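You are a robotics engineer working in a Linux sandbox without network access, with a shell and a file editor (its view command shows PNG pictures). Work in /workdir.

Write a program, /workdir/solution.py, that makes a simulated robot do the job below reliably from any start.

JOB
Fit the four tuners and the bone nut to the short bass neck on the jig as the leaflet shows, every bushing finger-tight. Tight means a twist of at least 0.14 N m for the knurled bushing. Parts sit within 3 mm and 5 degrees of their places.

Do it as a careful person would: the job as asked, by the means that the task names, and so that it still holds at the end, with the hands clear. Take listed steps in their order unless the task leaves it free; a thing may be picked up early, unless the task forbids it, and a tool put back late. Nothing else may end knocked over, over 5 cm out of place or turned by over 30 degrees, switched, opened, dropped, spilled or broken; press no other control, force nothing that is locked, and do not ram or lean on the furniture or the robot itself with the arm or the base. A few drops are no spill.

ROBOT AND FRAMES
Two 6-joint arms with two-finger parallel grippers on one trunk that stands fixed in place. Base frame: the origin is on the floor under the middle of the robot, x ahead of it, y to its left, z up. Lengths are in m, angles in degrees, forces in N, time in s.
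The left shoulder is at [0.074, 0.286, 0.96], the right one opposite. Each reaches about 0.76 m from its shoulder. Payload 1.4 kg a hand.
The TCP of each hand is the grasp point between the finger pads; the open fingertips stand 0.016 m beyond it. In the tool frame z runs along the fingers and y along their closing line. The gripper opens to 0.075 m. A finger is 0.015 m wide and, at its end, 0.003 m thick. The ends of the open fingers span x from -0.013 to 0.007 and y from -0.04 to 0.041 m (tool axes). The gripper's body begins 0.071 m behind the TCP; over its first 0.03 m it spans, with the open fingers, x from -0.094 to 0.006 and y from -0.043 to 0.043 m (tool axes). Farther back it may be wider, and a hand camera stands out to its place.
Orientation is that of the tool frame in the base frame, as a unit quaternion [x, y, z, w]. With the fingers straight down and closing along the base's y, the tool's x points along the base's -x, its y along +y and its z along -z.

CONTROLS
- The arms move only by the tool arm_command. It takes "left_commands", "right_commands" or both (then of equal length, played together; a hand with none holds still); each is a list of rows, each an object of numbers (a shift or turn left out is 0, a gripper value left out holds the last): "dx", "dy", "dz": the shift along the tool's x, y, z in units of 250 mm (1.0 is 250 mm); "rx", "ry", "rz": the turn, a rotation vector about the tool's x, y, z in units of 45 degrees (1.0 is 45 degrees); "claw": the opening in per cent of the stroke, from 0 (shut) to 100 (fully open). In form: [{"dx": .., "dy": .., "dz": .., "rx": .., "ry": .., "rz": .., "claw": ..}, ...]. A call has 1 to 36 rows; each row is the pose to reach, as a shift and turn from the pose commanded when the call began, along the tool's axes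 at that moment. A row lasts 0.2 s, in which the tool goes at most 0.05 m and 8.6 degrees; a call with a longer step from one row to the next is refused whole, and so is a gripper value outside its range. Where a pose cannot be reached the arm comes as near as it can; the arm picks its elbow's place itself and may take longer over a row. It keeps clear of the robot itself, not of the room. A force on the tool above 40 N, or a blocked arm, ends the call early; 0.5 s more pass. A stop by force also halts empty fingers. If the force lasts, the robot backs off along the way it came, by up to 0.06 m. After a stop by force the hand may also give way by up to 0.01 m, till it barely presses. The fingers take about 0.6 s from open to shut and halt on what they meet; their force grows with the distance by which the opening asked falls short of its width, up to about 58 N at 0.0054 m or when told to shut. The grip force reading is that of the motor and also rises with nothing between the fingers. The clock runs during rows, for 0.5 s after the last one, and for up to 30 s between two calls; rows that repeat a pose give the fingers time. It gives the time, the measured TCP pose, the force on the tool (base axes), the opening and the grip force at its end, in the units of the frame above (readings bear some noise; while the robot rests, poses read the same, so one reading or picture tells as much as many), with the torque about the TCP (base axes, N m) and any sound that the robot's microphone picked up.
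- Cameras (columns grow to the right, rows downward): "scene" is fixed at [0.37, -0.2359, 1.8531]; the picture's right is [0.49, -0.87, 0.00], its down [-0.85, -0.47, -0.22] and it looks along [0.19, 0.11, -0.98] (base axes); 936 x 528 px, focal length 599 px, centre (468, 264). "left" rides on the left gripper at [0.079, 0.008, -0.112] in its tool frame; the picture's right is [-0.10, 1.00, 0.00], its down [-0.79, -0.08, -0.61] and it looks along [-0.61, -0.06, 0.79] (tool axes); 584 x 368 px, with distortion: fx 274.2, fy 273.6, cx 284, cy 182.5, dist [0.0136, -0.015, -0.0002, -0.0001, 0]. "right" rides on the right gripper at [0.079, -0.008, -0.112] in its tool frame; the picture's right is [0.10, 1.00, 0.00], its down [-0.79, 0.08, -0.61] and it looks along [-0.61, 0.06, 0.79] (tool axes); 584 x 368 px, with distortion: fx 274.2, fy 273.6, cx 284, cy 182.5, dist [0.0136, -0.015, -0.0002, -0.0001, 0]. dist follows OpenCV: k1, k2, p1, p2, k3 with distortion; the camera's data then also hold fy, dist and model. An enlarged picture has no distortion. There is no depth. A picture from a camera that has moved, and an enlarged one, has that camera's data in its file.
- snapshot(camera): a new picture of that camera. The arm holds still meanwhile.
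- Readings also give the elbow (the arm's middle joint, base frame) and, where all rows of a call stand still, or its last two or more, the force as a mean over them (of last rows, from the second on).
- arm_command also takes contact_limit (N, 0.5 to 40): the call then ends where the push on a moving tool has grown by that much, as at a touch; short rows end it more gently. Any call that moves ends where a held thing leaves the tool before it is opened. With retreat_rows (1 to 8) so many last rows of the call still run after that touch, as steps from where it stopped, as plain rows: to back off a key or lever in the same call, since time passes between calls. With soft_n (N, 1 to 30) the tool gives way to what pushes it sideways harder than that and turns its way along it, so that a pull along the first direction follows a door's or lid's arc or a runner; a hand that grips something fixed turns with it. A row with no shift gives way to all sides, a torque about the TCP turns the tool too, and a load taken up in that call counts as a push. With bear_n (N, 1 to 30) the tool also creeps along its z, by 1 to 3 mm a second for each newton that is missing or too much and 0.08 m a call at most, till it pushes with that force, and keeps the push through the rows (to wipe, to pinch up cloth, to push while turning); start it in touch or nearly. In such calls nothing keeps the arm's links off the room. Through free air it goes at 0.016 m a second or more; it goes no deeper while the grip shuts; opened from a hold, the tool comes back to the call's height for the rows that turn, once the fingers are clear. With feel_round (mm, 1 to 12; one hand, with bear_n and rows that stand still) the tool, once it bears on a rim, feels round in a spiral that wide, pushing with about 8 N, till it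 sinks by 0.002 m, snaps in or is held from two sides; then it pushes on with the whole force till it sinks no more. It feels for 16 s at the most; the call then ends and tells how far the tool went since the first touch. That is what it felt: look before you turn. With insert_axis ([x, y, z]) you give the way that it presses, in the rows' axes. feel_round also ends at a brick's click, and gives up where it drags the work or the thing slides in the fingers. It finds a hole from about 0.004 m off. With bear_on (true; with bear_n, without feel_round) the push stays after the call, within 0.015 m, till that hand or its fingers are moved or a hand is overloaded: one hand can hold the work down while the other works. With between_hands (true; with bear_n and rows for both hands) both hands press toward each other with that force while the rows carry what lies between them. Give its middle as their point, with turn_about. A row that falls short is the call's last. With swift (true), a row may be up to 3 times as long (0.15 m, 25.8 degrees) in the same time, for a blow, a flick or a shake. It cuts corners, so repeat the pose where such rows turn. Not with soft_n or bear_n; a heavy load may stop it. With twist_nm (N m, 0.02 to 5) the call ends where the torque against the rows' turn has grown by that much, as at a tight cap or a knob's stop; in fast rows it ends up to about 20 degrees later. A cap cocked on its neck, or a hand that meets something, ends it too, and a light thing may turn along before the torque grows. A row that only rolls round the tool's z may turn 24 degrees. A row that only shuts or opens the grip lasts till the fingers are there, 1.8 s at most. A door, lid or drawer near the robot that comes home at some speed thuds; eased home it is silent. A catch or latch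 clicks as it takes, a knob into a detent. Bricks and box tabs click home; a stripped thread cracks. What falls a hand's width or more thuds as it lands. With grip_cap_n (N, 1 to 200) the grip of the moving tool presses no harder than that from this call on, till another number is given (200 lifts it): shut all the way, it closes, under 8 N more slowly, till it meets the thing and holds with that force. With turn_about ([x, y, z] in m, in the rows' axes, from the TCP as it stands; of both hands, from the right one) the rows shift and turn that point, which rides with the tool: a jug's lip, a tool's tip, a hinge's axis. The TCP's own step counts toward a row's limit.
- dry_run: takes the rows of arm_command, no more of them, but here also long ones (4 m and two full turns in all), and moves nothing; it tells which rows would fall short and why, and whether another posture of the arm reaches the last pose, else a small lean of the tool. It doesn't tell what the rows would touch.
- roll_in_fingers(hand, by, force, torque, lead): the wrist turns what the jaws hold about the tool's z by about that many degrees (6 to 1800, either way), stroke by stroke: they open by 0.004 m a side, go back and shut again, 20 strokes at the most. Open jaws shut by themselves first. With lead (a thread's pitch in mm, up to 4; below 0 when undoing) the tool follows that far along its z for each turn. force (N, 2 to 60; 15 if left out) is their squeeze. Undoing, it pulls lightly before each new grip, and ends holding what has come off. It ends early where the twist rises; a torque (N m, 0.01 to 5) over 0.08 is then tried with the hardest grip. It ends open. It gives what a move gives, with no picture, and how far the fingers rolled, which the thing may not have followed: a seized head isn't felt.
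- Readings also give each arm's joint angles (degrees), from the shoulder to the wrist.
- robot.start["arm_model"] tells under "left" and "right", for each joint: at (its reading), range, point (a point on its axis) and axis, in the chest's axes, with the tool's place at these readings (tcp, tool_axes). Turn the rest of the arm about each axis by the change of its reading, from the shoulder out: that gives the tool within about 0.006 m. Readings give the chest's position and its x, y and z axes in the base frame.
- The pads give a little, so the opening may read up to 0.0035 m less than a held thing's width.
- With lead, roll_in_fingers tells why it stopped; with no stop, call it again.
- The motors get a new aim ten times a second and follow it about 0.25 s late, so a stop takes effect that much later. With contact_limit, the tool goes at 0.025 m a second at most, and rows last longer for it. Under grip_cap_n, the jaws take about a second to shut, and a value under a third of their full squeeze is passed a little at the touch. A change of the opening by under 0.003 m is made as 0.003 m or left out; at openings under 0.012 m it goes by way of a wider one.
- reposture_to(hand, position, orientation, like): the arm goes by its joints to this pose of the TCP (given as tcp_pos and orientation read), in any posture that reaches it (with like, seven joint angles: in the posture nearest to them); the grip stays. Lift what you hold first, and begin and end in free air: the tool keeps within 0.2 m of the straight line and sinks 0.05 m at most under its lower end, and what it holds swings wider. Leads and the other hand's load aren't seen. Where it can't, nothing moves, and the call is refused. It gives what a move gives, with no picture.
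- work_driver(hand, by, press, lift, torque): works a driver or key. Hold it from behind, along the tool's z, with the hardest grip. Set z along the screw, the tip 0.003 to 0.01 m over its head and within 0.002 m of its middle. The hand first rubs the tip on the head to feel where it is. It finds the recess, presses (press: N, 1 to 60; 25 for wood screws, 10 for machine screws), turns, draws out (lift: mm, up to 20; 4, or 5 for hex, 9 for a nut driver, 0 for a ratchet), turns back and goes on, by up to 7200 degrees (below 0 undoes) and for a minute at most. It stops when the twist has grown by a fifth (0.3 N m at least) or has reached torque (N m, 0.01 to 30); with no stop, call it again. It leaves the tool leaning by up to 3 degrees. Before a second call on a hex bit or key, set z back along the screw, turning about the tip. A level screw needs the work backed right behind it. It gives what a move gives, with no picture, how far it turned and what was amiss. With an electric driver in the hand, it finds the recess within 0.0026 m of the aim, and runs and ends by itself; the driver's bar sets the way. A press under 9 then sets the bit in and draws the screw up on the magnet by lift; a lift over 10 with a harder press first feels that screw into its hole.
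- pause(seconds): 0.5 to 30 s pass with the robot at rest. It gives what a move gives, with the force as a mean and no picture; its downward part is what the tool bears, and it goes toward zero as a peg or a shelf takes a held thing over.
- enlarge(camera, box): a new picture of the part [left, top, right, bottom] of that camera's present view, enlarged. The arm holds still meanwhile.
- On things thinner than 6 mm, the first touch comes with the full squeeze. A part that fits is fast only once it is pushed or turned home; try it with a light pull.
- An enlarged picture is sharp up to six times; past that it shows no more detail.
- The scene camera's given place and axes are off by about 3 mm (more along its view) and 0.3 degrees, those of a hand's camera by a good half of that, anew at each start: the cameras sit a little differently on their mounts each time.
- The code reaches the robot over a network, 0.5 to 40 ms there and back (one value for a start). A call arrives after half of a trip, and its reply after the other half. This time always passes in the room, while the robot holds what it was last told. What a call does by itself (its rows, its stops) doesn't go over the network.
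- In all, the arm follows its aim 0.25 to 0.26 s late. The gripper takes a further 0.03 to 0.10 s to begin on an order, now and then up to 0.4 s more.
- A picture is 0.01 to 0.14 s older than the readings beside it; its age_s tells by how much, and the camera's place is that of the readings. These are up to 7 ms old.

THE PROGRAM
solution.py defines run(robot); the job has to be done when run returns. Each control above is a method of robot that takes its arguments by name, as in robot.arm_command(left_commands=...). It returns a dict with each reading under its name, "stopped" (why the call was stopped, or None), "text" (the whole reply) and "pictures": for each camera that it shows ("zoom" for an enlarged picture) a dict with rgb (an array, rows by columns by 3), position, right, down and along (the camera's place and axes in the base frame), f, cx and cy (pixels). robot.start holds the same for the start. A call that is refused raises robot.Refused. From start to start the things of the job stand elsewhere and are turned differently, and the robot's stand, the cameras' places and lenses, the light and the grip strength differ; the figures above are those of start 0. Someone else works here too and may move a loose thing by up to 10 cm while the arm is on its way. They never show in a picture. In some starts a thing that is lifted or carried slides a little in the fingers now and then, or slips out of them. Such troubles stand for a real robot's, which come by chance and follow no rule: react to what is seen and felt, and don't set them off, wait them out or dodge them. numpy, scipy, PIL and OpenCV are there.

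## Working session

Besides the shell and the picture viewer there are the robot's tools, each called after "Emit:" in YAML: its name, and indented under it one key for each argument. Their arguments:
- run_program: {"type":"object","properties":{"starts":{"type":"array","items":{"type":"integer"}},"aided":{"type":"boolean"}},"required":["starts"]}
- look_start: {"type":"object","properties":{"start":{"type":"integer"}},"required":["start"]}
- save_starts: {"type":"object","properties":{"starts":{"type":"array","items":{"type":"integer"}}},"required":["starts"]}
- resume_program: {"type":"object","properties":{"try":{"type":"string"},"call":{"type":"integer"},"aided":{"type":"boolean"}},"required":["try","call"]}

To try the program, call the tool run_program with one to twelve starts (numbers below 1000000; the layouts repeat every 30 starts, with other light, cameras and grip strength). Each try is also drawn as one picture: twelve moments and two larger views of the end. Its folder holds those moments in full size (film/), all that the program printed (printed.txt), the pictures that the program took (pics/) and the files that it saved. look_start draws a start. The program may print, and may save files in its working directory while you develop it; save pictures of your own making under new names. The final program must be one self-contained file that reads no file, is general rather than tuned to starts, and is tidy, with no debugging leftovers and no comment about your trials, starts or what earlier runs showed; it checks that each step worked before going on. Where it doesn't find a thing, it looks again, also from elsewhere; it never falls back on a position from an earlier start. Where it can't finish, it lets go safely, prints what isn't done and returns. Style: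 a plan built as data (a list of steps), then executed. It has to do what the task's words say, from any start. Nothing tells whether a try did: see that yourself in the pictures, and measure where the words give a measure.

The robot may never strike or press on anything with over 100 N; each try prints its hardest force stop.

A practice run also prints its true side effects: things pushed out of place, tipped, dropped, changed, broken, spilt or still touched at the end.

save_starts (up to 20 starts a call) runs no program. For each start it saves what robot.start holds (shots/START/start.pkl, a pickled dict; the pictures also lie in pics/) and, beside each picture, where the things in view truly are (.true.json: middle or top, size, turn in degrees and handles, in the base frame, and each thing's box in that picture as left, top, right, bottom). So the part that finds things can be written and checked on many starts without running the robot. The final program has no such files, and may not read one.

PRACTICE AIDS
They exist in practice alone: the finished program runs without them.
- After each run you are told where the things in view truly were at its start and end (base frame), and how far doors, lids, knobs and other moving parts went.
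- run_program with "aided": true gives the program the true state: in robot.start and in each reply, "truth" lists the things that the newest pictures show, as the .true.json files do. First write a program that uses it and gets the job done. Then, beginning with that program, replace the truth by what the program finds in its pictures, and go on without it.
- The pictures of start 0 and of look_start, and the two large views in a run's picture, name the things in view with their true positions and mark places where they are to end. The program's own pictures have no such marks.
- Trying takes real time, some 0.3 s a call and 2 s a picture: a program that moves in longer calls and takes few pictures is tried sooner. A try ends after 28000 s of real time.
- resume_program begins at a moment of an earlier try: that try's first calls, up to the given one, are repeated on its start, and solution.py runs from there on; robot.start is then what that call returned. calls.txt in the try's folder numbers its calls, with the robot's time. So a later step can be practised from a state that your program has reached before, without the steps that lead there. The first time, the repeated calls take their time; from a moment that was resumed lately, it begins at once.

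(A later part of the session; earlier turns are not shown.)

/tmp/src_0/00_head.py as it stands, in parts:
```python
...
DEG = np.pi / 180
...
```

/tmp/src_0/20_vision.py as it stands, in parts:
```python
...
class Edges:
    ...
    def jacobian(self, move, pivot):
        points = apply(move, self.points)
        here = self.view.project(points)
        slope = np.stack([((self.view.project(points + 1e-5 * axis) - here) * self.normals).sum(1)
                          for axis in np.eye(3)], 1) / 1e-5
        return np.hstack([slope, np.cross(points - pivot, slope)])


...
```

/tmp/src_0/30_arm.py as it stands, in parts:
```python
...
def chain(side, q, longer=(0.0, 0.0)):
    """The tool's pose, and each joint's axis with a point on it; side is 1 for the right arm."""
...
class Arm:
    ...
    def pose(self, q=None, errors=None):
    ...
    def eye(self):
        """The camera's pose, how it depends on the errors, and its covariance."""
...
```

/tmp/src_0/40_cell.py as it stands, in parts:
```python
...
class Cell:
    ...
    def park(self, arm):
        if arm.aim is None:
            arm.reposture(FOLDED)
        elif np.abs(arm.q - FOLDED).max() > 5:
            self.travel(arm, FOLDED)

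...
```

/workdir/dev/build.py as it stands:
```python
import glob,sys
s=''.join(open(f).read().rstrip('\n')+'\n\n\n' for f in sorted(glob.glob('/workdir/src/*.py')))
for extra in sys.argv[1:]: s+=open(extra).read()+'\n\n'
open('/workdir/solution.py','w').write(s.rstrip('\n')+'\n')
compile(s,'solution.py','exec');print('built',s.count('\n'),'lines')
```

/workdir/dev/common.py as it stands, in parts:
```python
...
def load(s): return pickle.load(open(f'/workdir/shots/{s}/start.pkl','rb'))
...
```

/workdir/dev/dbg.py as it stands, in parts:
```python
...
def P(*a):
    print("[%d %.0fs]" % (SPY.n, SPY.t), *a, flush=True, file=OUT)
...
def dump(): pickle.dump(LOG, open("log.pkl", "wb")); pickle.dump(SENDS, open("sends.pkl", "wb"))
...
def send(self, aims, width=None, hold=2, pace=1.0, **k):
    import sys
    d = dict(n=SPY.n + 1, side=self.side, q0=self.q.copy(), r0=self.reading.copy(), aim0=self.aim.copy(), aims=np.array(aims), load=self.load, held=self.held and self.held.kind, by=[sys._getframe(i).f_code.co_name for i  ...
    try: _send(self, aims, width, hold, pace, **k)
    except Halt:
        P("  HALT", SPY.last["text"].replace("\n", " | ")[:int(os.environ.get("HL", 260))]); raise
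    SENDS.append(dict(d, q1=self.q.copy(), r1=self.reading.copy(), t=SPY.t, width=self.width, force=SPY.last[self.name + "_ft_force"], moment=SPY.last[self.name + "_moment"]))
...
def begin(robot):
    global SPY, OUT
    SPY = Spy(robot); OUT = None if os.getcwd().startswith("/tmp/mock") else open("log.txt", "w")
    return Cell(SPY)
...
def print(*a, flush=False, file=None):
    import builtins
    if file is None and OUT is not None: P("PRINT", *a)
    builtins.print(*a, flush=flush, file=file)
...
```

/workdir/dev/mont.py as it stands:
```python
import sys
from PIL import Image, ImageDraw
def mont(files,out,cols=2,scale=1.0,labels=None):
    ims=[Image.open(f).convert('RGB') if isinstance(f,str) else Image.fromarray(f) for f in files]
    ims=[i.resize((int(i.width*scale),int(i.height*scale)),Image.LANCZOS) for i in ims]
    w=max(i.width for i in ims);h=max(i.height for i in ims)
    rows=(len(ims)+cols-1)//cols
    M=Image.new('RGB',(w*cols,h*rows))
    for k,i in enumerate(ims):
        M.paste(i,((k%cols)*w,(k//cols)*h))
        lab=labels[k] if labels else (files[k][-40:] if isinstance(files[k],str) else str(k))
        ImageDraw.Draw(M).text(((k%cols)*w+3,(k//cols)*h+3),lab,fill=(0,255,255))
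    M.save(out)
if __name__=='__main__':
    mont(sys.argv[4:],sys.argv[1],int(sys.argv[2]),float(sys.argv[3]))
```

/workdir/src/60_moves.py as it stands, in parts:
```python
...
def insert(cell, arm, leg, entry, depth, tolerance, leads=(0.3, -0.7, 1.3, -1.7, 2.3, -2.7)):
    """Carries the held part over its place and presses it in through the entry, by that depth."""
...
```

```bash
cd /workdir/dev; cat > t73.py <<'E'
from lib import *
rows=pickle.load(open('/tmp/rows.pkl','rb'))
for lo,hi in((25,44),(44,56),(56,80),(80,130)):
    R=[r for r in rows if r['by'][0] in('step',) and lo<r['r1'][2]<=hi and abs(r['lag0'][2]+0.1)<0.45]
    X=np.array([np.r_[(r['aims'][-1]-r['aim0'])[[0,1,2,3,4]],r['dr'][[1,3]],r['lag0'][2],1] for r in R]);y=np.array([r['dr'][2] for r in R])
    k=np.linalg.lstsq(X,y,rcond=None)[0];print(lo,hi,len(R),'coef',k,'std %.2f -> %.2f'%(y.std(),(y-X@k).std()))
R=[r for r in rows if r['by'][0] in('step',) and 25<r['r1'][2]<=44 and abs(r['lag0'][2]+0.1)<0.45 and not r['held'] in('nut',)]
for r in R[:90]: print(r['run'],r['n'],'el %.0f/%.0f'%(r['r1'][2],r['q1'][2]),'daim',(r['aims'][-1]-r['aim0'])[:5],'dr',r['dr'][1:4],'lag',r['lag'][1:4])
E
python t73.py | cut -c1-230
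```

```text
25 44 83 coef [ 0.28  0.19  0.32  0.25 -0.11 -0.3  -0.73  0.42 -0.05] std 0.68 -> 0.40
44 56 514 coef [ 0.1   0.06  0.19  0.08 -0.03 -0.17 -0.16  0.12  0.04] std 0.26 -> 0.22
56 80 249 coef [ 0.02  0.06  0.12  0.05 -0.02 -0.12 -0.11  0.1   0.01] std 0.19 -> 0.17
80 130 430 coef [ 0.    0.02  0.01  0.02 -0.   -0.01 -0.03  0.07  0.  ] std 0.06 -> 0.06
032_start0 347 el 43/38 daim [ 0.16  2.6  -0.13 -2.4  -0.9 ] dr [ 2.96 -0.7  -0.13] lag [ 0.57  0.63 -1.71]
032_start0 348 el 42/37 daim [ 0.02 -3.2  -0.79 -0.16  0.55] dr [-0.3  -1.29 -0.19] lag [-2.32  1.13 -1.68]
032_start0 349 el 42/37 daim [ 0.01  1.91 -1.27  3.76  0.09] dr [ 0.09 -0.    1.5 ] lag [-0.5  -0.14  0.58]
032_start0 350 el 42/37 daim [ 0.06  0.09 -0.   -2.16  0.96] dr [ 0.08 -0.21 -0.6 ] lag [-0.49  0.07 -0.98]
032_start0 352 el 42/37 daim [ 0.    0.08 -0.21  0.95 -1.48] dr [-0.09  0.21 -0.19] lag [-0.32 -0.36  0.16]
032_start0 356 el 42/37 daim [-0.01  0.22  0.38 -2.18  0.11] dr [ 0.59 -0.1  -0.89] lag [ 1.31 -0.03 -1.05]
032_start0 555 el 40/41 daim [ 0.45  1.59  2.05 -5.57  3.36] dr [ 1.39  0.57 -3.23] lag [ 2.1  -0.79 -0.77]
032_start0 556 el 41/42 daim [-1.46 -1.96  0.44  0.96 -5.47] dr [-0.06  0.91 -0.1 ] lag [ 0.21 -1.26  0.29]
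032_start0 557 el 41/42 daim [ 0.41 -0.1   0.99 -2.36  2.25] dr [-0.03  0.12 -1.57] lag [ 0.14 -0.39 -0.5 ]
032_start0 559 el 41/42 daim [ 0.12 -2.27  0.11  2.55 -2.01] dr [-0.1  0.3  0.6] lag [-2.03 -0.58  1.45]
032_start0 560 el 41/43 daim [ 0.07 -0.17  0.3  -1.21  0.76] dr [-0.19  0.08  0.08] lag [-2.01 -0.37  0.15]
032_start0 564 el 41/42 daim [ 0.04  0.48  0.1  -2.49  0.01] dr [ 0.93 -0.1  -1.11] lag [ 1.31 -0.16 -1.17]
032_start0 565 el 42/42 daim [-0.03 -3.63 -0.13 -0.17  0.01] dr [-0.19  0.01 -0.49] lag [-2.13 -0.3  -0.85]
032_start0 566 el 41/42 daim [ 0.02 -0.17  0.01  2.36 -0.  ] dr [ 0.07 -0.32  0.99] lag [-2.37  0.04  0.52]
032_start1 150 el 43/44 daim [-0.07  2.06  0.38 -2.08 -0.56] dr [ 2.13  0.02 -1.9 ] lag [ 1.02 -0.41 -1.04]
032_start1 272 el 42/43 daim [-0.07  2.04  0.93 -3.15 -2.41] dr [ 2.9  -0.48 -0.67] lag [ 0.76 -0.02 -1.34]
032_start1 273 el 41/41 daim [ 0.04 -3.21 -0.42 -0.19  0.87] dr [-0.17 -1.79 -0.4 ] lag [-2.28  1.35 -1.13]
032_start1 274 el 41/41 daim [ 0.04  4.08 -1.81  3.34 -0.  ] dr [ 0.72 -0.19  1.5 ] lag [ 1.09 -0.27  0.71]
032_start1 280 el 39/40 daim [ 0.03  1.48  0.01  0.49 -0.01] dr [ 0.06 -0.24  0.37] lag [-0.44 -0.2   0.66]
032_start1 284 el 38/38 daim [ 0.03  0.55 -0.34 -1.6   0.01] dr [ 0.88 -0.92 -0.12] lag [ 0.79  0.47 -1.51]
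032_start1 301 el 34/34 daim [ 0.33  2.98 -1.31 -1.25  1.54] dr [ 2.8  -0.29 -0.29] lag [ 0.89 -0.24 -1.25]
032_start1 302 el 34/34 daim [ 0.16 -1.32 -0.21 -0.18 -0.67] dr [-0.12  0.08 -0.42] lag [-0.31 -0.52 -1.01]
032_start1 306 el 32/32 daim [ 0.06  0.4  -0.36 -1.33 -0.02] dr [ 0.97 -1.33  0.08] lag [ 0.67  0.87 -1.55]
032_start1 307 el 28/28 daim [-0.   -1.18 -1.32  2.43  0.  ] dr [ 0.45 -3.96  2.63] lag [-0.96  3.51 -1.75]
032_start1 337 el 42/43 daim [-0.06  2.56 -0.19 -1.9  -3.08] dr [ 2.56 -0.11 -0.99] lag [ 1.    0.21 -0.9 ]
032_start1 338 el 42/42 daim [-0.11 -1.49 -0.01  0.65 -0.47] dr [-0.07 -0.07  0.02] lag [-0.42  0.27 -0.26]
032_start1 344 el 42/42 daim [ 0.05 -0.32  0.06 -1.7   1.03] dr [-0.36 -0.02 -0.09] lag [-2.17  0.24 -1.23]
032_start1 348 el 44/43 daim [-0.12  0.19  1.47 -3.3  -0.2 ] dr [ 0.66  0.03 -1.4 ] lag [ 1.34  0.15 -0.55]
032_start1 349 el 44/44 daim [ 0.   -1.81  0.05  1.58  0.  ] dr [-0.13  0.26 -0.03] lag [-0.33 -0.06  1.06]
032_start1 369 el 43/43 daim [ 0.64  2.06  0.77 -2.82  0.39] dr [ 2.48 -0.1  -0.98] lag [ 0.82  0.19 -1.11]
032_start1 370 el 43/43 daim [-0.41 -3.41 -0.   -0.21 -1.48] dr [-0.21  0.01 -0.38] lag [-2.37  0.18 -0.94]
032_start1 376 el 43/43 daim [ 0.04  1.24  0.05 -0.97  1.56] dr [ 0.1  -0.01 -0.01] lag [-0.59  0.18 -0.14]
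032_start13 86 el 38/41 daim [-0.18  1.85  0.52 -2.05  0.18] dr [ 1.86  0.94 -2.09] lag [ 1.01 -1.16 -0.22]
032_start13 87 el 38/41 daim [ 0.01 -3.72  0.93 -0.06 -0.75] dr [-0.29 -0.39  0.11] lag [-2.42  0.15 -0.39]
032_start13 88 el 37/40 daim [-0.06  1.84 -0.39  0.12 -1.06] dr [ 0.12 -0.83  0.41] lag [-0.7   0.6  -0.68]
032_start13 89 el 36/39 daim [ 0.03  0.11 -0.82  1.22  1.74] dr [ 0.06 -1.27  1.3 ] lag [-0.65  1.05 -0.76]
032_start13 90 el 36/39 daim [-0.01  2.45 -1.27  0.32  0.19] dr [ 0.38  0.06 -0.04] lag [ 1.43 -0.28 -0.41]
032_start13 184 el 41/44 daim [ 0.11  2.51 -0.85  0.26 -0.02] dr [ 1.98 -0.49  0.07] lag [ 0.39  0.36 -0.33]
032_start13 185 el 39/43 daim [-0.01 -3.07 -0.45  0.03  1.22] dr [-0.1  -1.58  0.23] lag [-2.59  1.49 -0.53]
032_start13 186 el 38/41 daim [ 0.09  2.09 -1.6   1.72 -0.53] dr [ 0.13 -1.24  1.59] lag [-0.63  1.13 -0.4 ]
032_start13 187 el 38/41 daim [-0.01  2.4  -1.25  0.01  0.82] dr [ 0.13  0.11 -0.21] lag [ 1.63 -0.23 -0.18]
032_start13 188 el 37/41 daim [ 0.02  0.18  0.11 -0.21 -0.55] dr [ 1.24 -0.63  0.1 ] lag [ 0.57  0.51 -0.48]
032_start13 189 el 36/40 daim [-0.01 -3.16 -0.61  1.33 -1.19] dr [-0.06 -1.68  1.21] lag [-2.53  1.57 -0.36]
032_start13 190 el 35/39 daim [ 0.02  4.08 -1.7   1.13  0.68] dr [ 0.62 -0.8   0.89] lag [ 0.92  0.67 -0.12]
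032_start13 192 el 35/39 daim [-0.07  1.98 -1.37  1.07  0.59] dr [0.05 0.   0.17] lag [ 1.37 -0.12  0.3 ]
032_start13 194 el 35/39 daim [-0.04  0.18  0.01 -0.79  1.2 ] dr [-0.03  0.09 -0.09] lag [ 1.58 -0.21 -0.4 ]
032_start13 198 el 36/39 daim [-0.01 -2.13  0.96 -1.87 -1.21] dr [-0.08 -0.3  -0.31] lag [-0.49  0.18 -1.32]
032_start13 297 el 44/47 daim [-0.22  3.18 -0.75 -1.16 -1.43] dr [ 2.43 -0.01 -0.67] lag [ 1.39 -0.11 -0.8 ]
032_start13 298 el 44/47 daim [-0.02 -1.62  0.09  0.65 -0.31] dr [-0.08  0.05 -0.01] lag [-0.14 -0.07 -0.14]
032_start13 302 el 44/47 daim [-0.01  0.18  0.03 -1.57  0.09] dr [ 0.6  -0.1  -0.89] lag [ 1.19  0.07 -0.78]
032_start14 182 el 41/42 daim [ 0.16  2.13  0.7  -2.61  0.72] dr [ 1.98  0.31 -1.53] lag [ 1.79 -0.75 -0.36]
032_start14 183 el 41/42 daim [ 0.04 -1.82  0.46  0.48 -0.76] dr [-0.11  0.03  0.05] lag [ 0.08 -0.33  0.07]
032_start14 187 el 41/42 daim [-0.01  0.2   0.35 -2.04 -0.08] dr [ 0.45  0.02 -1.3 ] lag [ 1.81 -0.35 -0.45]
032_start14 205 el 41/43 daim [ 0.05  2.32  0.18 -2.   -1.83] dr [ 2.8  -0.12 -0.32] lag [ 0.96 -0.31 -1.22]
032_start14 206 el 41/43 daim [ 0.03 -3.39  0.07 -0.25  0.83] dr [-0.87  0.32 -1.39] lag [-1.56 -0.57 -0.08]
032_start14 207 el 41/43 daim [-0.02  1.49  0.27  1.44  0.09] dr [ 0.11 -0.09  0.2 ] lag [-0.18 -0.2   1.15]
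032_start14 208 el 41/43 daim [-0.    0.11 -0.09  0.18  0.  ] dr [0.01 0.   0.5 ] lag [-0.08 -0.3   0.83]
032_start14 212 el 41/43 daim [-0.02 -1.57  0.12 -1.86  0.02] dr [-0.02 -0.11 -0.5 ] lag [-0.05 -0.18 -1.09]
032_start14 213 el 41/43 daim [-0.02 -0.02 -0.11 -0.18  0.  ] dr [ 0.01  0.   -0.51] lag [-0.08 -0.29 -0.77]
032_start14 345 el 41/45 daim [-0.16 -3.38  0.09 -0.22  0.22] dr [-0.76  0.09 -1.04] lag [-1.79 -0.32 -0.27]
032_start14 346 el 42/45 daim [-0.03  1.49  0.03  1.63 -0.  ] dr [-0.02  0.03  0.14] lag [-0.28 -0.32  1.22]
032_start14 347 el 42/45 daim [-0.05 -0.02  0.02  0.18 -0.02] dr [-0.06  0.1   0.08] lag [-0.24 -0.39  1.32]
032_start14 349 el 41/45 daim [-0.02 -0.06  0.09 -1.23  1.42] dr [ 0.12 -0.18  0.11] lag [-0.42 -0.12 -0.02]
032_start14 353 el 41/45 daim [-0.08 -1.61  0.17 -1.53 -0.09] dr [ 0.   -0.23 -0.33] lag [-0.3  -0.07 -1.  ]
032_start6 142 el 43/35 daim [ 0.1   2.01  0.05 -1.25  1.99] dr [ 2.89 -0.23 -0.53] lag [ 0.32  0.2  -2.09]
032_start6 143 el 43/35 daim [ 0.01 -3.38 -0.36 -0.16  0.17] dr [-0.87 -0.33 -0.7 ] lag [-2.19  0.18 -1.55]
032_start6 144 el 43/35 daim [-0.8   3.83 -0.32  0.97 -3.37] dr [0.28 0.05 0.02] lag [ 1.37 -0.19 -0.59]
032_start6 145 el 43/35 daim [ 0.19  0.18  0.08 -0.01  0.59] dr [0.08 0.09 0.  ] lag [ 1.46 -0.21 -0.6 ]
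```

```bash
cd /workdir/dev; cat > t74.py <<'E'
from lib import *
from scipy.optimize import least_squares
rows=pickle.load(open('/tmp/rows.pkl','rb'))
R=[r for r in rows if r['by'][0] in('step','let_go') and len(r['aims'])==1 and r['run']!='031_start11' and not (r['run']=='032_start7' and r['n']>350) and r['by'][2] not in('thread_on',) ]
for r in R:
    J=jacobian(r['side'],r['r0']);J[3:]*=0.3
    u,s,vt=np.linalg.svd(J);r['v']=vt[-1];r['s']=s[-1]/DEG
V=np.array([r['v'] for r in R]);S=np.array([r['s'] for r in R]);el=np.array([r['r0'][2] for r in R])
A0=np.array([r['aim0'] for r in R]);A1=np.array([r['aims'][-1] for r in R]);R0=np.array([r['r0'] for r in R]);R1=np.array([r['r1'] for r in R])
UP=np.array([r['up'] for r in R]);DN=np.array([r['dn'] for r in R])
def sim(m,g,up,dn,ticks=7):
    q=R0[m].copy();v=V[m]
    for t in range(ticks):
        aim=A0[m]+(A1[m]-A0[m])*min((t+1)/2,1)
        lag=aim-q;ta=aim-g*v*(v*lag).sum(1,keepdims=True)
        q=np.clip(q,ta-up,ta-dn)
    return q
for lo,hi in((25,40),(40,45),(45,50),(50,56),(56,70),(70,90),(90,130)):
    m=(el>lo)&(el<=hi);out=''
    for g in(0,.2,.4,.6,.8,.95):
        def res(p): return (sim(m,g,UP[m]+np.r_[0,p[:3],0,0],DN[m]+np.r_[0,p[3:],0,0])-R1[m])[:,1:4].ravel()
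        f=least_squares(res,np.zeros(6),loss='soft_l1',f_scale=.15);e=res(f.x).reshape(-1,3)
        out+=' g%.1f %.3f'%(g,np.abs(e).mean())
    print(lo,hi,m.sum(),'s %.3f'%S[m].mean(),out)
print(V[0],V[50])
E
python t74.py | cut -c1-230
```

```text
25 40 36 s 0.032  g0.0 0.464 g0.2 0.466 g0.4 0.469 g0.6 0.478 g0.8 0.494 g0.9 0.517
40 45 131 s 0.040  g0.0 0.243 g0.2 0.242 g0.4 0.243 g0.6 0.246 g0.8 0.255 g0.9 0.267
45 50 227 s 0.046  g0.0 0.213 g0.2 0.209 g0.4 0.208 g0.6 0.214 g0.8 0.222 g0.9 0.229
50 56 458 s 0.053  g0.0 0.200 g0.2 0.197 g0.4 0.200 g0.6 0.212 g0.8 0.237 g0.9 0.248
56 70 227 s 0.062  g0.0 0.161 g0.2 0.161 g0.4 0.165 g0.6 0.180 g0.8 0.214 g0.9 0.226
70 90 159 s 0.080  g0.0 0.125 g0.2 0.126 g0.4 0.131 g0.6 0.146 g0.8 0.167 g0.9 0.181
90 130 301 s 0.098  g0.0 0.112 g0.2 0.112 g0.4 0.117 g0.6 0.131 g0.8 0.157 g0.9 0.173
[ 0.02 -0.25  0.67 -0.69  0.04  0.09] [-0.    0.35 -0.77  0.54 -0.   -0.01]
```

```bash
cd /workdir; cat > dev/e15.py <<'E'
def run(robot):
    cell = begin(robot); arm = cell.arms[0]
    np.set_printoptions(linewidth=200, suppress=True, precision=2)
    cell.park(arm)
    arm.send([np.array([-10, -20, 115, 55, 90, 0.])])
    for el in (34,):
        base = np.array([-10, 55, el, 50, 90, 0.])
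        arm.send([base]); P("pose", arm.pose()[:3, 3])
        def go(tag, d, **k):
            arm.send([base + np.array(d, float)], **k); P(tag, np.array(d, float)[:6], "lag", arm.aim - arm.reading, "r", (arm.reading - base)[1:4], "F", arm.force)
        for i in range(3): go("zero", np.zeros(6))
        for j, a in ((1, 1.2), (1, 4), (3, 0.4), (3, 3), (2, 2), (0, 2), (4, 3), (5, 5)):
            for s in (1, -1, 1, -1, 1, 0):
                go("j%d" % j, np.eye(6)[j] * a * s)
        for j, a in ((1, 4), (3, 3)):
            for s in (1, -1, 1, -1):
                go("slow j%d" % j, np.eye(6)[j] * a * s, pace=0.1)
                for i in range(2): go("   wait", np.eye(6)[j] * a * s, hold=5)
    dump()
E
python dev/build.py dev/dbg.py dev/e15.py; python - <<'E'
import sys;sys.path.insert(0,'/workdir/dev')
from lib import *
print(chain(-1,np.array([-10,55,34,50,90,0.]))[0][:3,3],chain(-1,np.array([-10,59,36,53,90,0.]))[0][:3,3])
E
```

```text
built 2011 lines
[0.66 0.4  0.97] [0.64 0.4  0.91]
```

Emit:
run_program:
  starts: [1]

```text
start 1: the program ran to its end; ended at 121 s after 78 calls; force stops 0; side effects: none; picture: runs/033_start1/film.png
truly, at the start (base frame, m): short bass neck middle [0.529, 0.241, 0.754], turned -92.0 degrees; bone nut middle [0.488, -0.161, 0.745], turned 88.0 degrees; bass tuner middle [0.425, 0.506, 0.766], turned 176.0 degrees; washer middle [0.435, 0.116, 0.756], turned -90.0 degrees; bass tuner middle [0.426, 0.393, 0.766], turned -111.0 degrees; washer middle [0.436, 0.068, 0.756], turned -90.0 degrees; bass tuner middle [0.42, 0.318, 0.766], turned -69.0 degrees; washer middle [0.436, 0.02, 0.756], turned -90.0 degrees; bass tuner middle [0.416, 0.21, 0.766], turned 90.0 degrees; washer middle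 [0.436, -0.028, 0.756], turned -90.0 degrees; knurled bushing middle [0.407, -0.254, 0.744], turned 35.0 degrees; knurled bushing middle [0.504, -0.098, 0.744], turned -122.0 degrees; knurled bushing middle [0.375, -0.091, 0.744], turned 75.0 degrees; knurled bushing middle [0.642, -0.244, 0.744], turned 43.0 degrees; washer rest middle [0.436, 0.016, 0.747], turned -90.0 degrees; valve middle [0.518, -0.445, 0.793], turned -90.0 degrees
truly, at the end (base frame, m): short bass neck middle [0.529, 0.241, 0.754], turned -92.0 degrees; bone nut middle [0.488, -0.161, 0.745], turned 88.0 degrees; bass tuner middle [0.425, 0.506, 0.766], turned 176.0 degrees; washer middle [0.435, 0.116, 0.756], turned -90.0 degrees; bass tuner middle [0.426, 0.393, 0.766], turned -111.0 degrees; washer middle [0.436, 0.068, 0.756], turned -90.0 degrees; bass tuner middle [0.42, 0.318, 0.766], turned -69.0 degrees; washer middle [0.436, 0.02, 0.756], turned -90.0 degrees; bass tuner middle [0.416, 0.21, 0.766], turned 90.0 degrees; washer middle [0.436, -0.028, 0.756], turned -90.0 degrees; knurled bushing middle [0.407, -0.254, 0.744], turned 35.0 degrees; knurled bushing middle [0.504, -0.098, 0.744], turned -122.0 degrees; knurled bushing middle [0.375, -0.091, 0.744], turned 75.0 degrees; knurled bushing middle [0.642, -0.244, 0.744], turned 43.0 degrees; washer rest middle [0.436, 0.016, 0.747], turned -90.0 degrees; tuner leaflet middle [0.86, 0.233, 0.873], turned -86.0 degrees
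```

```bash
cd /workdir; cut -c1-200 runs/033_start1/log.txt
```

```text
[3 8s] pose [0.65 0.4  0.97]
[4 9s] zero [0. 0. 0. 0. 0. 0.] lag [-0.19  1.36 -1.43 -0.72  0.3   0.1 ] r [-1.36  1.43  0.72] F [-4.3 -1.3 -1.4]
[5 10s] zero [0. 0. 0. 0. 0. 0.] lag [-0.18  1.34 -1.4  -0.73  0.3   0.1 ] r [-1.34  1.4   0.73] F [-4.8 -0.7 -1.7]
[6 12s] zero [0. 0. 0. 0. 0. 0.] lag [-0.18  1.34 -1.39 -0.71  0.29  0.1 ] r [-1.34  1.39  0.71] F [-4.6 -0.3 -1.3]
[7 13s] j1 [0.  1.2 0.  0.  0.  0. ] lag [-0.15  1.12 -0.38 -0.68  0.31  0.1 ] r [0.08 0.38 0.68] F [-4.2 -1.2 -0.4]
[8 14s] j1 [-0.  -1.2 -0.  -0.  -0.  -0. ] lag [-0.17 -1.49  0.91 -0.79  0.29  0.1 ] r [ 0.29 -0.91  0.79] F [-1.9 -0.5 -0.8]
[9 15s] j1 [0.  1.2 0.  0.  0.  0. ] lag [-0.18  0.8   0.09 -0.51  0.29  0.1 ] r [ 0.4  -0.09  0.51] F [-4.1 -1.5  0. ]
[10 16s] j1 [-0.  -1.2 -0.  -0.  -0.  -0. ] lag [-0.17 -1.41 -0.33 -0.24  0.29  0.1 ] r [0.21 0.33 0.24] F [1.7 0.7 0. ]
[11 17s] j1 [0.  1.2 0.  0.  0.  0. ] lag [-0.14  0.87 -0.32 -0.3   0.31  0.1 ] r [0.33 0.32 0.3 ] F [ 0.2 -0.9  0.4]
[12 18s] j1 [0. 0. 0. 0. 0. 0.] lag [-0.16 -0.28 -0.5  -0.21  0.29  0.1 ] r [0.28 0.5  0.21] F [-2.9  0.8 -0.8]
[13 20s] j1 [0. 4. 0. 0. 0. 0.] lag [-0.19  2.   -1.47  0.34  0.3   0.1 ] r [ 2.    1.47 -0.34] F [-3.2  0.2 -1. ]
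[14 21s] j1 [-0. -4. -0. -0. -0. -0.] lag [-0.14 -1.08  0.32  0.11  0.31  0.1 ] r [-2.92 -0.32 -0.11] F [-0.6  0.8 -0.7]
[15 22s] j1 [0. 4. 0. 0. 0. 0.] lag [-0.12  0.9  -0.37  0.04  0.3   0.1 ] r [ 3.1   0.37 -0.04] F [2.4 0.  1.1]
[16 24s] j1 [-0. -4. -0. -0. -0. -0.] lag [-0.21 -2.08  1.91 -0.6   0.3   0.1 ] r [-1.92 -1.91  0.6 ] F [2.4 0.7 0.6]
[17 25s] j1 [0. 4. 0. 0. 0. 0.] lag [-0.12 -1.81  2.92 -1.77  0.31 -0.  ] r [ 5.81 -2.92  1.77] F [-3.4 -0.8 -0.3]
[18 26s] j1 [0. 0. 0. 0. 0. 0.] lag [-0.1  -2.45  2.28 -1.6   0.3   0.1 ] r [ 2.45 -2.28  1.6 ] F [ 3.   0.8 -0.1]
[19 27s] j3 [0.  0.  0.  0.4 0.  0. ] lag [-0.11 -2.12  0.7  -0.59  0.3   0.1 ] r [ 2.12 -0.7   0.99] F [5.6 1.  1.4]
[20 28s] j3 [-0.  -0.  -0.  -0.4 -0.  -0. ] lag [-0.14 -1.97  0.45 -0.55  0.31  0.1 ] r [ 1.97 -0.45  0.15] F [5.6 0.8 0.2]
[21 29s] j3 [0.  0.  0.  0.4 0.  0. ] lag [-0.14 -1.69  0.22  0.03  0.31 -0.  ] r [ 1.69 -0.22  0.37] F [-2.1  0.2 -2. ]
[22 30s] j3 [-0.  -0.  -0.  -0.4 -0.  -0. ] lag [-0.1  -1.68  0.23 -0.77  0.3  -0.  ] r [ 1.68 -0.23  0.37] F [ 0.   0.9 -1.4]
[23 32s] j3 [0.  0.  0.  0.4 0.  0. ] lag [-0.14 -1.59  0.11  0.11  0.31 -0.  ] r [ 1.59 -0.11  0.29] F [4.7 0.8 0.6]
[24 33s] j3 [0. 0. 0. 0. 0. 0.] lag [-0.13 -1.63  0.2  -0.37  0.31 -0.  ] r [ 1.63 -0.2   0.37] F [-0.3 -0.6 -0.9]
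[25 34s] j3 [0. 0. 0. 3. 0. 0.] lag [-0.1  -1.61  0.21  0.62  0.3  -0.  ] r [ 1.61 -0.21  2.38] F [ 1.7 -0.1 -0.4]
[26 35s] j3 [-0. -0. -0. -3. -0. -0.] lag [-0.11 -1.57  0.21 -0.9   0.3   0.1 ] r [ 1.57 -0.21 -2.1 ] F [3.2 0.4 1.6]
[27 36s] j3 [0. 0. 0. 3. 0. 0.] lag [-0.1  -1.57  0.18  0.72  0.3   0.  ] r [ 1.57 -0.18  2.28] F [ 3.3 -0.2 -0.7]
[28 37s] j3 [-0. -0. -0. -3. -0. -0.] lag [-0.09 -1.58  0.22 -1.48  0.3   0.  ] r [ 1.58 -0.22 -1.52] F [ 1.4  0.6 -0.8]
[29 38s] j3 [0. 0. 0. 3. 0. 0.] lag [-0.1  -1.54  0.2   0.72  0.2   0.  ] r [ 1.54 -0.2   2.28] F [ 1.5 -0.5 -0.9]
[30 39s] j3 [0. 0. 0. 0. 0. 0.] lag [-0.06 -1.52  0.19 -1.    0.29  0.  ] r [ 1.52 -0.19  1.  ] F [3.1 0.  0.3]
[31 40s] j2 [0. 0. 2. 0. 0. 0.] lag [-0.12 -1.47  1.53 -0.47  0.21  0.1 ] r [1.47 0.47 0.47] F [ 2.2  0.6 -0.2]
[32 42s] j2 [-0. -0. -2. -0. -0. -0.] lag [-0.07 -1.41 -0.08 -0.57  0.29  0.  ] r [ 1.41 -1.92  0.57] F [2.5 0.2 0.1]
[33 43s] j2 [0. 0. 2. 0. 0. 0.] lag [-0.09 -1.39  0.52 -0.48  0.3   0.  ] r [1.39 1.48 0.48] F [-1.3 -0.2 -1. ]
[34 44s] j2 [-0. -0. -2. -0. -0. -0.] lag [-0.13 -1.18 -1.09 -0.1   0.21 -0.  ] r [ 1.18 -0.91  0.1 ] F [1.1 0.3 0. ]
[35 45s] j2 [0. 0. 2. 0. 0. 0.] lag [-0.08 -1.2   1.59 -0.12  0.3   0.  ] r [1.2  0.41 0.12] F [3.  0.9 1.1]
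[36 46s] j2 [0. 0. 0. 0. 0. 0.] lag [-0.11 -1.2  -0.2  -0.4   0.2  -0.  ] r [1.2 0.2 0.4] F [-0.2 -0.3 -0.6]
[37 47s] j0 [2. 0. 0. 0. 0. 0.] lag [-0.06 -1.17 -0.18 -0.39  0.29  0.  ] r [1.17 0.18 0.39] F [-0.4  0.7 -0.7]
[38 48s] j0 [-2. -0. -0. -0. -0. -0.] lag [-0.02 -1.24  0.27 -0.41  0.21  0.1 ] r [ 1.24 -0.27  0.41] F [-1.6 -0.1 -1.6]
[39 50s] j0 [2. 0. 0. 0. 0. 0.] lag [-0.28 -1.2   1.51 -0.98  0.3   0.  ] r [ 1.2  -1.51  0.98] F [ 1.6 -0.6  0.2]
[40 51s] j0 [-2. -0. -0. -0. -0. -0.] lag [ 0.31 -1.19  1.52 -1.08  0.2   0.1 ] r [ 1.19 -1.52  1.08] F [2.6 0.5 0. ]
[41 52s] j0 [2. 0. 0. 0. 0. 0.] lag [-0.18 -1.19  1.5  -1.    0.19  0.  ] r [ 1.19 -1.5   1.  ] F [1.1 0.2 0.3]
[42 53s] j0 [0. 0. 0. 0. 0. 0.] lag [ 0.1 -1.2  1.5 -1.   0.2  0.1] r [ 1.2 -1.5  1. ] F [ 2.   1.3 -0.4]
[43 54s] j4 [0. 0. 0. 0. 3. 0.] lag [ 0.06 -1.18  1.4  -1.01  0.71  0.1 ] r [ 1.18 -1.4   1.01] F [2.1 0.9 0.6]
[44 55s] j4 [-0. -0. -0. -0. -3. -0.] lag [-0.01 -1.1  -0.19 -0.59 -0.7   0.1 ] r [1.1  0.19 0.59] F [ 1.   0.6 -0.5]
[45 56s] j4 [0. 0. 0. 0. 3. 0.] lag [-0.   -1.11 -0.19 -0.48  0.6  -0.  ] r [1.11 0.19 0.48] F [3.2 0.  0.2]
[46 57s] j4 [-0. -0. -0. -0. -3. -0.] lag [ 0.04 -1.07 -0.17 -0.58 -0.61  0.  ] r [1.07 0.17 0.58] F [2.1 0.7 0.1]
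[47 58s] j4 [0. 0. 0. 0. 3. 0.] lag [-0.03 -1.   -0.67 -0.16  0.71 -0.  ] r [1.   0.67 0.16] F [4.1 2.3 0. ]
[48 60s] j4 [0. 0. 0. 0. 0. 0.] lag [ 0.06 -1.03 -0.62 -0.21 -0.49  0.1 ] r [1.03 0.62 0.21] F [ 2.  -0.2  0.1]
[49 61s] j5 [0. 0. 0. 0. 0. 5.] lag [ 0.   -1.08 -0.21 -0.22 -0.5   0.6 ] r [1.08 0.21 0.22] F [ 2.2 -0.2 -1.2]
[50 62s] j5 [-0. -0. -0. -0. -0. -5.] lag [-0.01 -1.1   0.24 -0.24 -0.5  -0.8 ] r [ 1.1  -0.24  0.24] F [ 0.1 -0.8 -0.5]
[51 63s] j5 [0. 0. 0. 0. 0. 5.] lag [ 0.05 -0.99 -0.4  -0.   -0.41  0.7 ] r [0.99 0.4  0.  ] F [ 3.5 -0.3  0.6]
[52 65s] j5 [-0. -0. -0. -0. -0. -5.] lag [ 0.06 -0.98 -0.39  0.01 -0.42 -0.7 ] r [ 0.98  0.39 -0.01] F [1.9 0.2 0.1]
[53 66s] j5 [0. 0. 0. 0. 0. 5.] lag [ 0.03 -0.99 -0.08 -0.08 -0.41  0.7 ] r [0.99 0.08 0.08] F [ 0.9  0.  -0.3]
[54 67s] j5 [0. 0. 0. 0. 0. 0.] lag [ 0.01 -1.01 -0.09 -0.08 -0.4  -0.6 ] r [1.01 0.09 0.08] F [ 0.4 -0.6  0.2]
[55 70s] slow j1 [0. 4. 0. 0. 0. 0.] lag [ 0.04  1.    0.1   0.01 -0.41 -0.5 ] r [ 3.   -0.1  -0.01] F [-5.  -1.  -0.8]
[56 72s]    wait [0. 4. 0. 0. 0. 0.] lag [ 0.04  0.95  0.17 -0.01 -0.41 -0.5 ] r [ 3.05 -0.17  0.01] F [-4.2 -0.2 -0.4]
[57 73s]    wait [0. 4. 0. 0. 0. 0.] lag [ 0.04  0.93  0.2  -0.01 -0.41 -0.5 ] r [ 3.07 -0.2   0.01] F [-4.1 -0.9 -0.2]
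[58 78s] slow j1 [-0. -4. -0. -0. -0. -0.] lag [ 0.02 -2.06  0.72 -0.4  -0.41 -0.5 ] r [-1.94 -0.72  0.4 ] F [ 1.3 -0.2 -0.1]
[59 79s]    wait [-0. -4. -0. -0. -0. -0.] lag [ 0.02 -2.08  0.79 -0.42 -0.41 -0.5 ] r [-1.92 -0.79  0.42] F [ 2.9  0.9 -0.7]
[60 81s]    wait [-0. -4. -0. -0. -0. -0.] lag [ 0.02 -2.06  0.77 -0.4  -0.41 -0.5 ] r [-1.94 -0.77  0.4 ] F [1.3 0.3 0.1]
[61 85s] slow j1 [0. 4. 0. 0. 0. 0.] lag [ 0.03  1.41  0.23 -0.06 -0.41 -0.5 ] r [ 2.59 -0.23  0.06] F [-1.8  0.1  0.3]
[62 87s]    wait [0. 4. 0. 0. 0. 0.] lag [ 0.03  1.39  0.22 -0.06 -0.41 -0.5 ] r [ 2.61 -0.22  0.06] F [-2.  -0.4  0.7]
[63 89s]    wait [0. 4. 0. 0. 0. 0.] lag [ 0.03  1.38  0.21 -0.07 -0.41 -0.5 ] r [ 2.62 -0.21  0.07] F [-1.2 -0.3  0. ]
[64 93s] slow j1 [-0. -4. -0. -0. -0. -0.] lag [-0.01 -2.64  1.3  -0.48 -0.4  -0.5 ] r [-1.36 -1.3   0.48] F [-0.7 -0.2 -1.4]
[65 95s]    wait [-0. -4. -0. -0. -0. -0.] lag [-0.01 -2.61  1.31 -0.47 -0.4  -0.5 ] r [-1.39 -1.31  0.47] F [-0.8  0.5 -1.1]
[66 96s]    wait [-0. -4. -0. -0. -0. -0.] lag [-0.01 -2.58  1.33 -0.47 -0.4  -0.4 ] r [-1.42 -1.33  0.47] F [-0.7  0.1 -2.1]
[67 99s] slow j3 [0. 0. 0. 3. 0. 0.] lag [ 0.    0.39  0.99 -0.1  -0.4  -0.5 ] r [-0.39 -0.99  3.1 ] F [-1.9 -0.1 -0.2]
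[68 101s]    wait [0. 0. 0. 3. 0. 0.] lag [-0.01  0.38  0.99 -0.1  -0.4  -0.4 ] r [-0.38 -0.99  3.1 ] F [-2.4 -1.1 -0.6]
[69 103s]    wait [0. 0. 0. 3. 0. 0.] lag [-0.01  0.37  0.99 -0.1  -0.4  -0.4 ] r [-0.37 -0.99  3.1 ] F [-2.2 -0.2  0.4]
[70 105s] slow j3 [-0. -0. -0. -3. -0. -0.] lag [ 0.03  0.33  1.1  -1.92 -0.31 -0.4 ] r [-0.33 -1.1  -1.08] F [-2.9 -0.6  0.2]
[71 107s]    wait [-0. -0. -0. -3. -0. -0.] lag [ 0.03  0.29  1.18 -1.93 -0.31 -0.4 ] r [-0.29 -1.18 -1.07] F [-3.  -0.3 -0.7]
[72 109s]    wait [-0. -0. -0. -3. -0. -0.] lag [ 0.03  0.29  1.18 -1.92 -0.31 -0.4 ] r [-0.29 -1.18 -1.08] F [-2.8 -1.  -0.7]
[73 111s] slow j3 [0. 0. 0. 3. 0. 0.] lag [ 0.02  0.36  0.74  0.82 -0.41 -0.4 ] r [-0.36 -0.74  2.18] F [2.  0.2 0.5]
[74 113s]    wait [0. 0. 0. 3. 0. 0.] lag [ 0.02  0.33  0.73  0.82 -0.41 -0.4 ] r [-0.33 -0.73  2.18] F [ 1.3 -0.4  0.1]
[75 115s]    wait [0. 0. 0. 3. 0. 0.] lag [ 0.01  0.33  0.72  0.81 -0.4  -0.4 ] r [-0.33 -0.72  2.19] F [2.2 0.9 0.1]
[76 117s] slow j3 [-0. -0. -0. -3. -0. -0.] lag [ 0.02  0.3   0.81 -1.29 -0.31 -0.4 ] r [-0.3  -0.81 -1.71] F [1.  0.3 0.2]
[77 119s]    wait [-0. -0. -0. -3. -0. -0.] lag [ 0.03  0.29  0.82 -1.27 -0.31 -0.4 ] r [-0.29 -0.82 -1.73] F [0.5 0.7 0. ]
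[78 121s]    wait [-0. -0. -0. -3. -0. -0.] lag [ 0.03  0.29  0.81 -1.27 -0.31 -0.4 ] r [-0.29 -0.81 -1.73] F [-0.1  0.3 -0.3]
```

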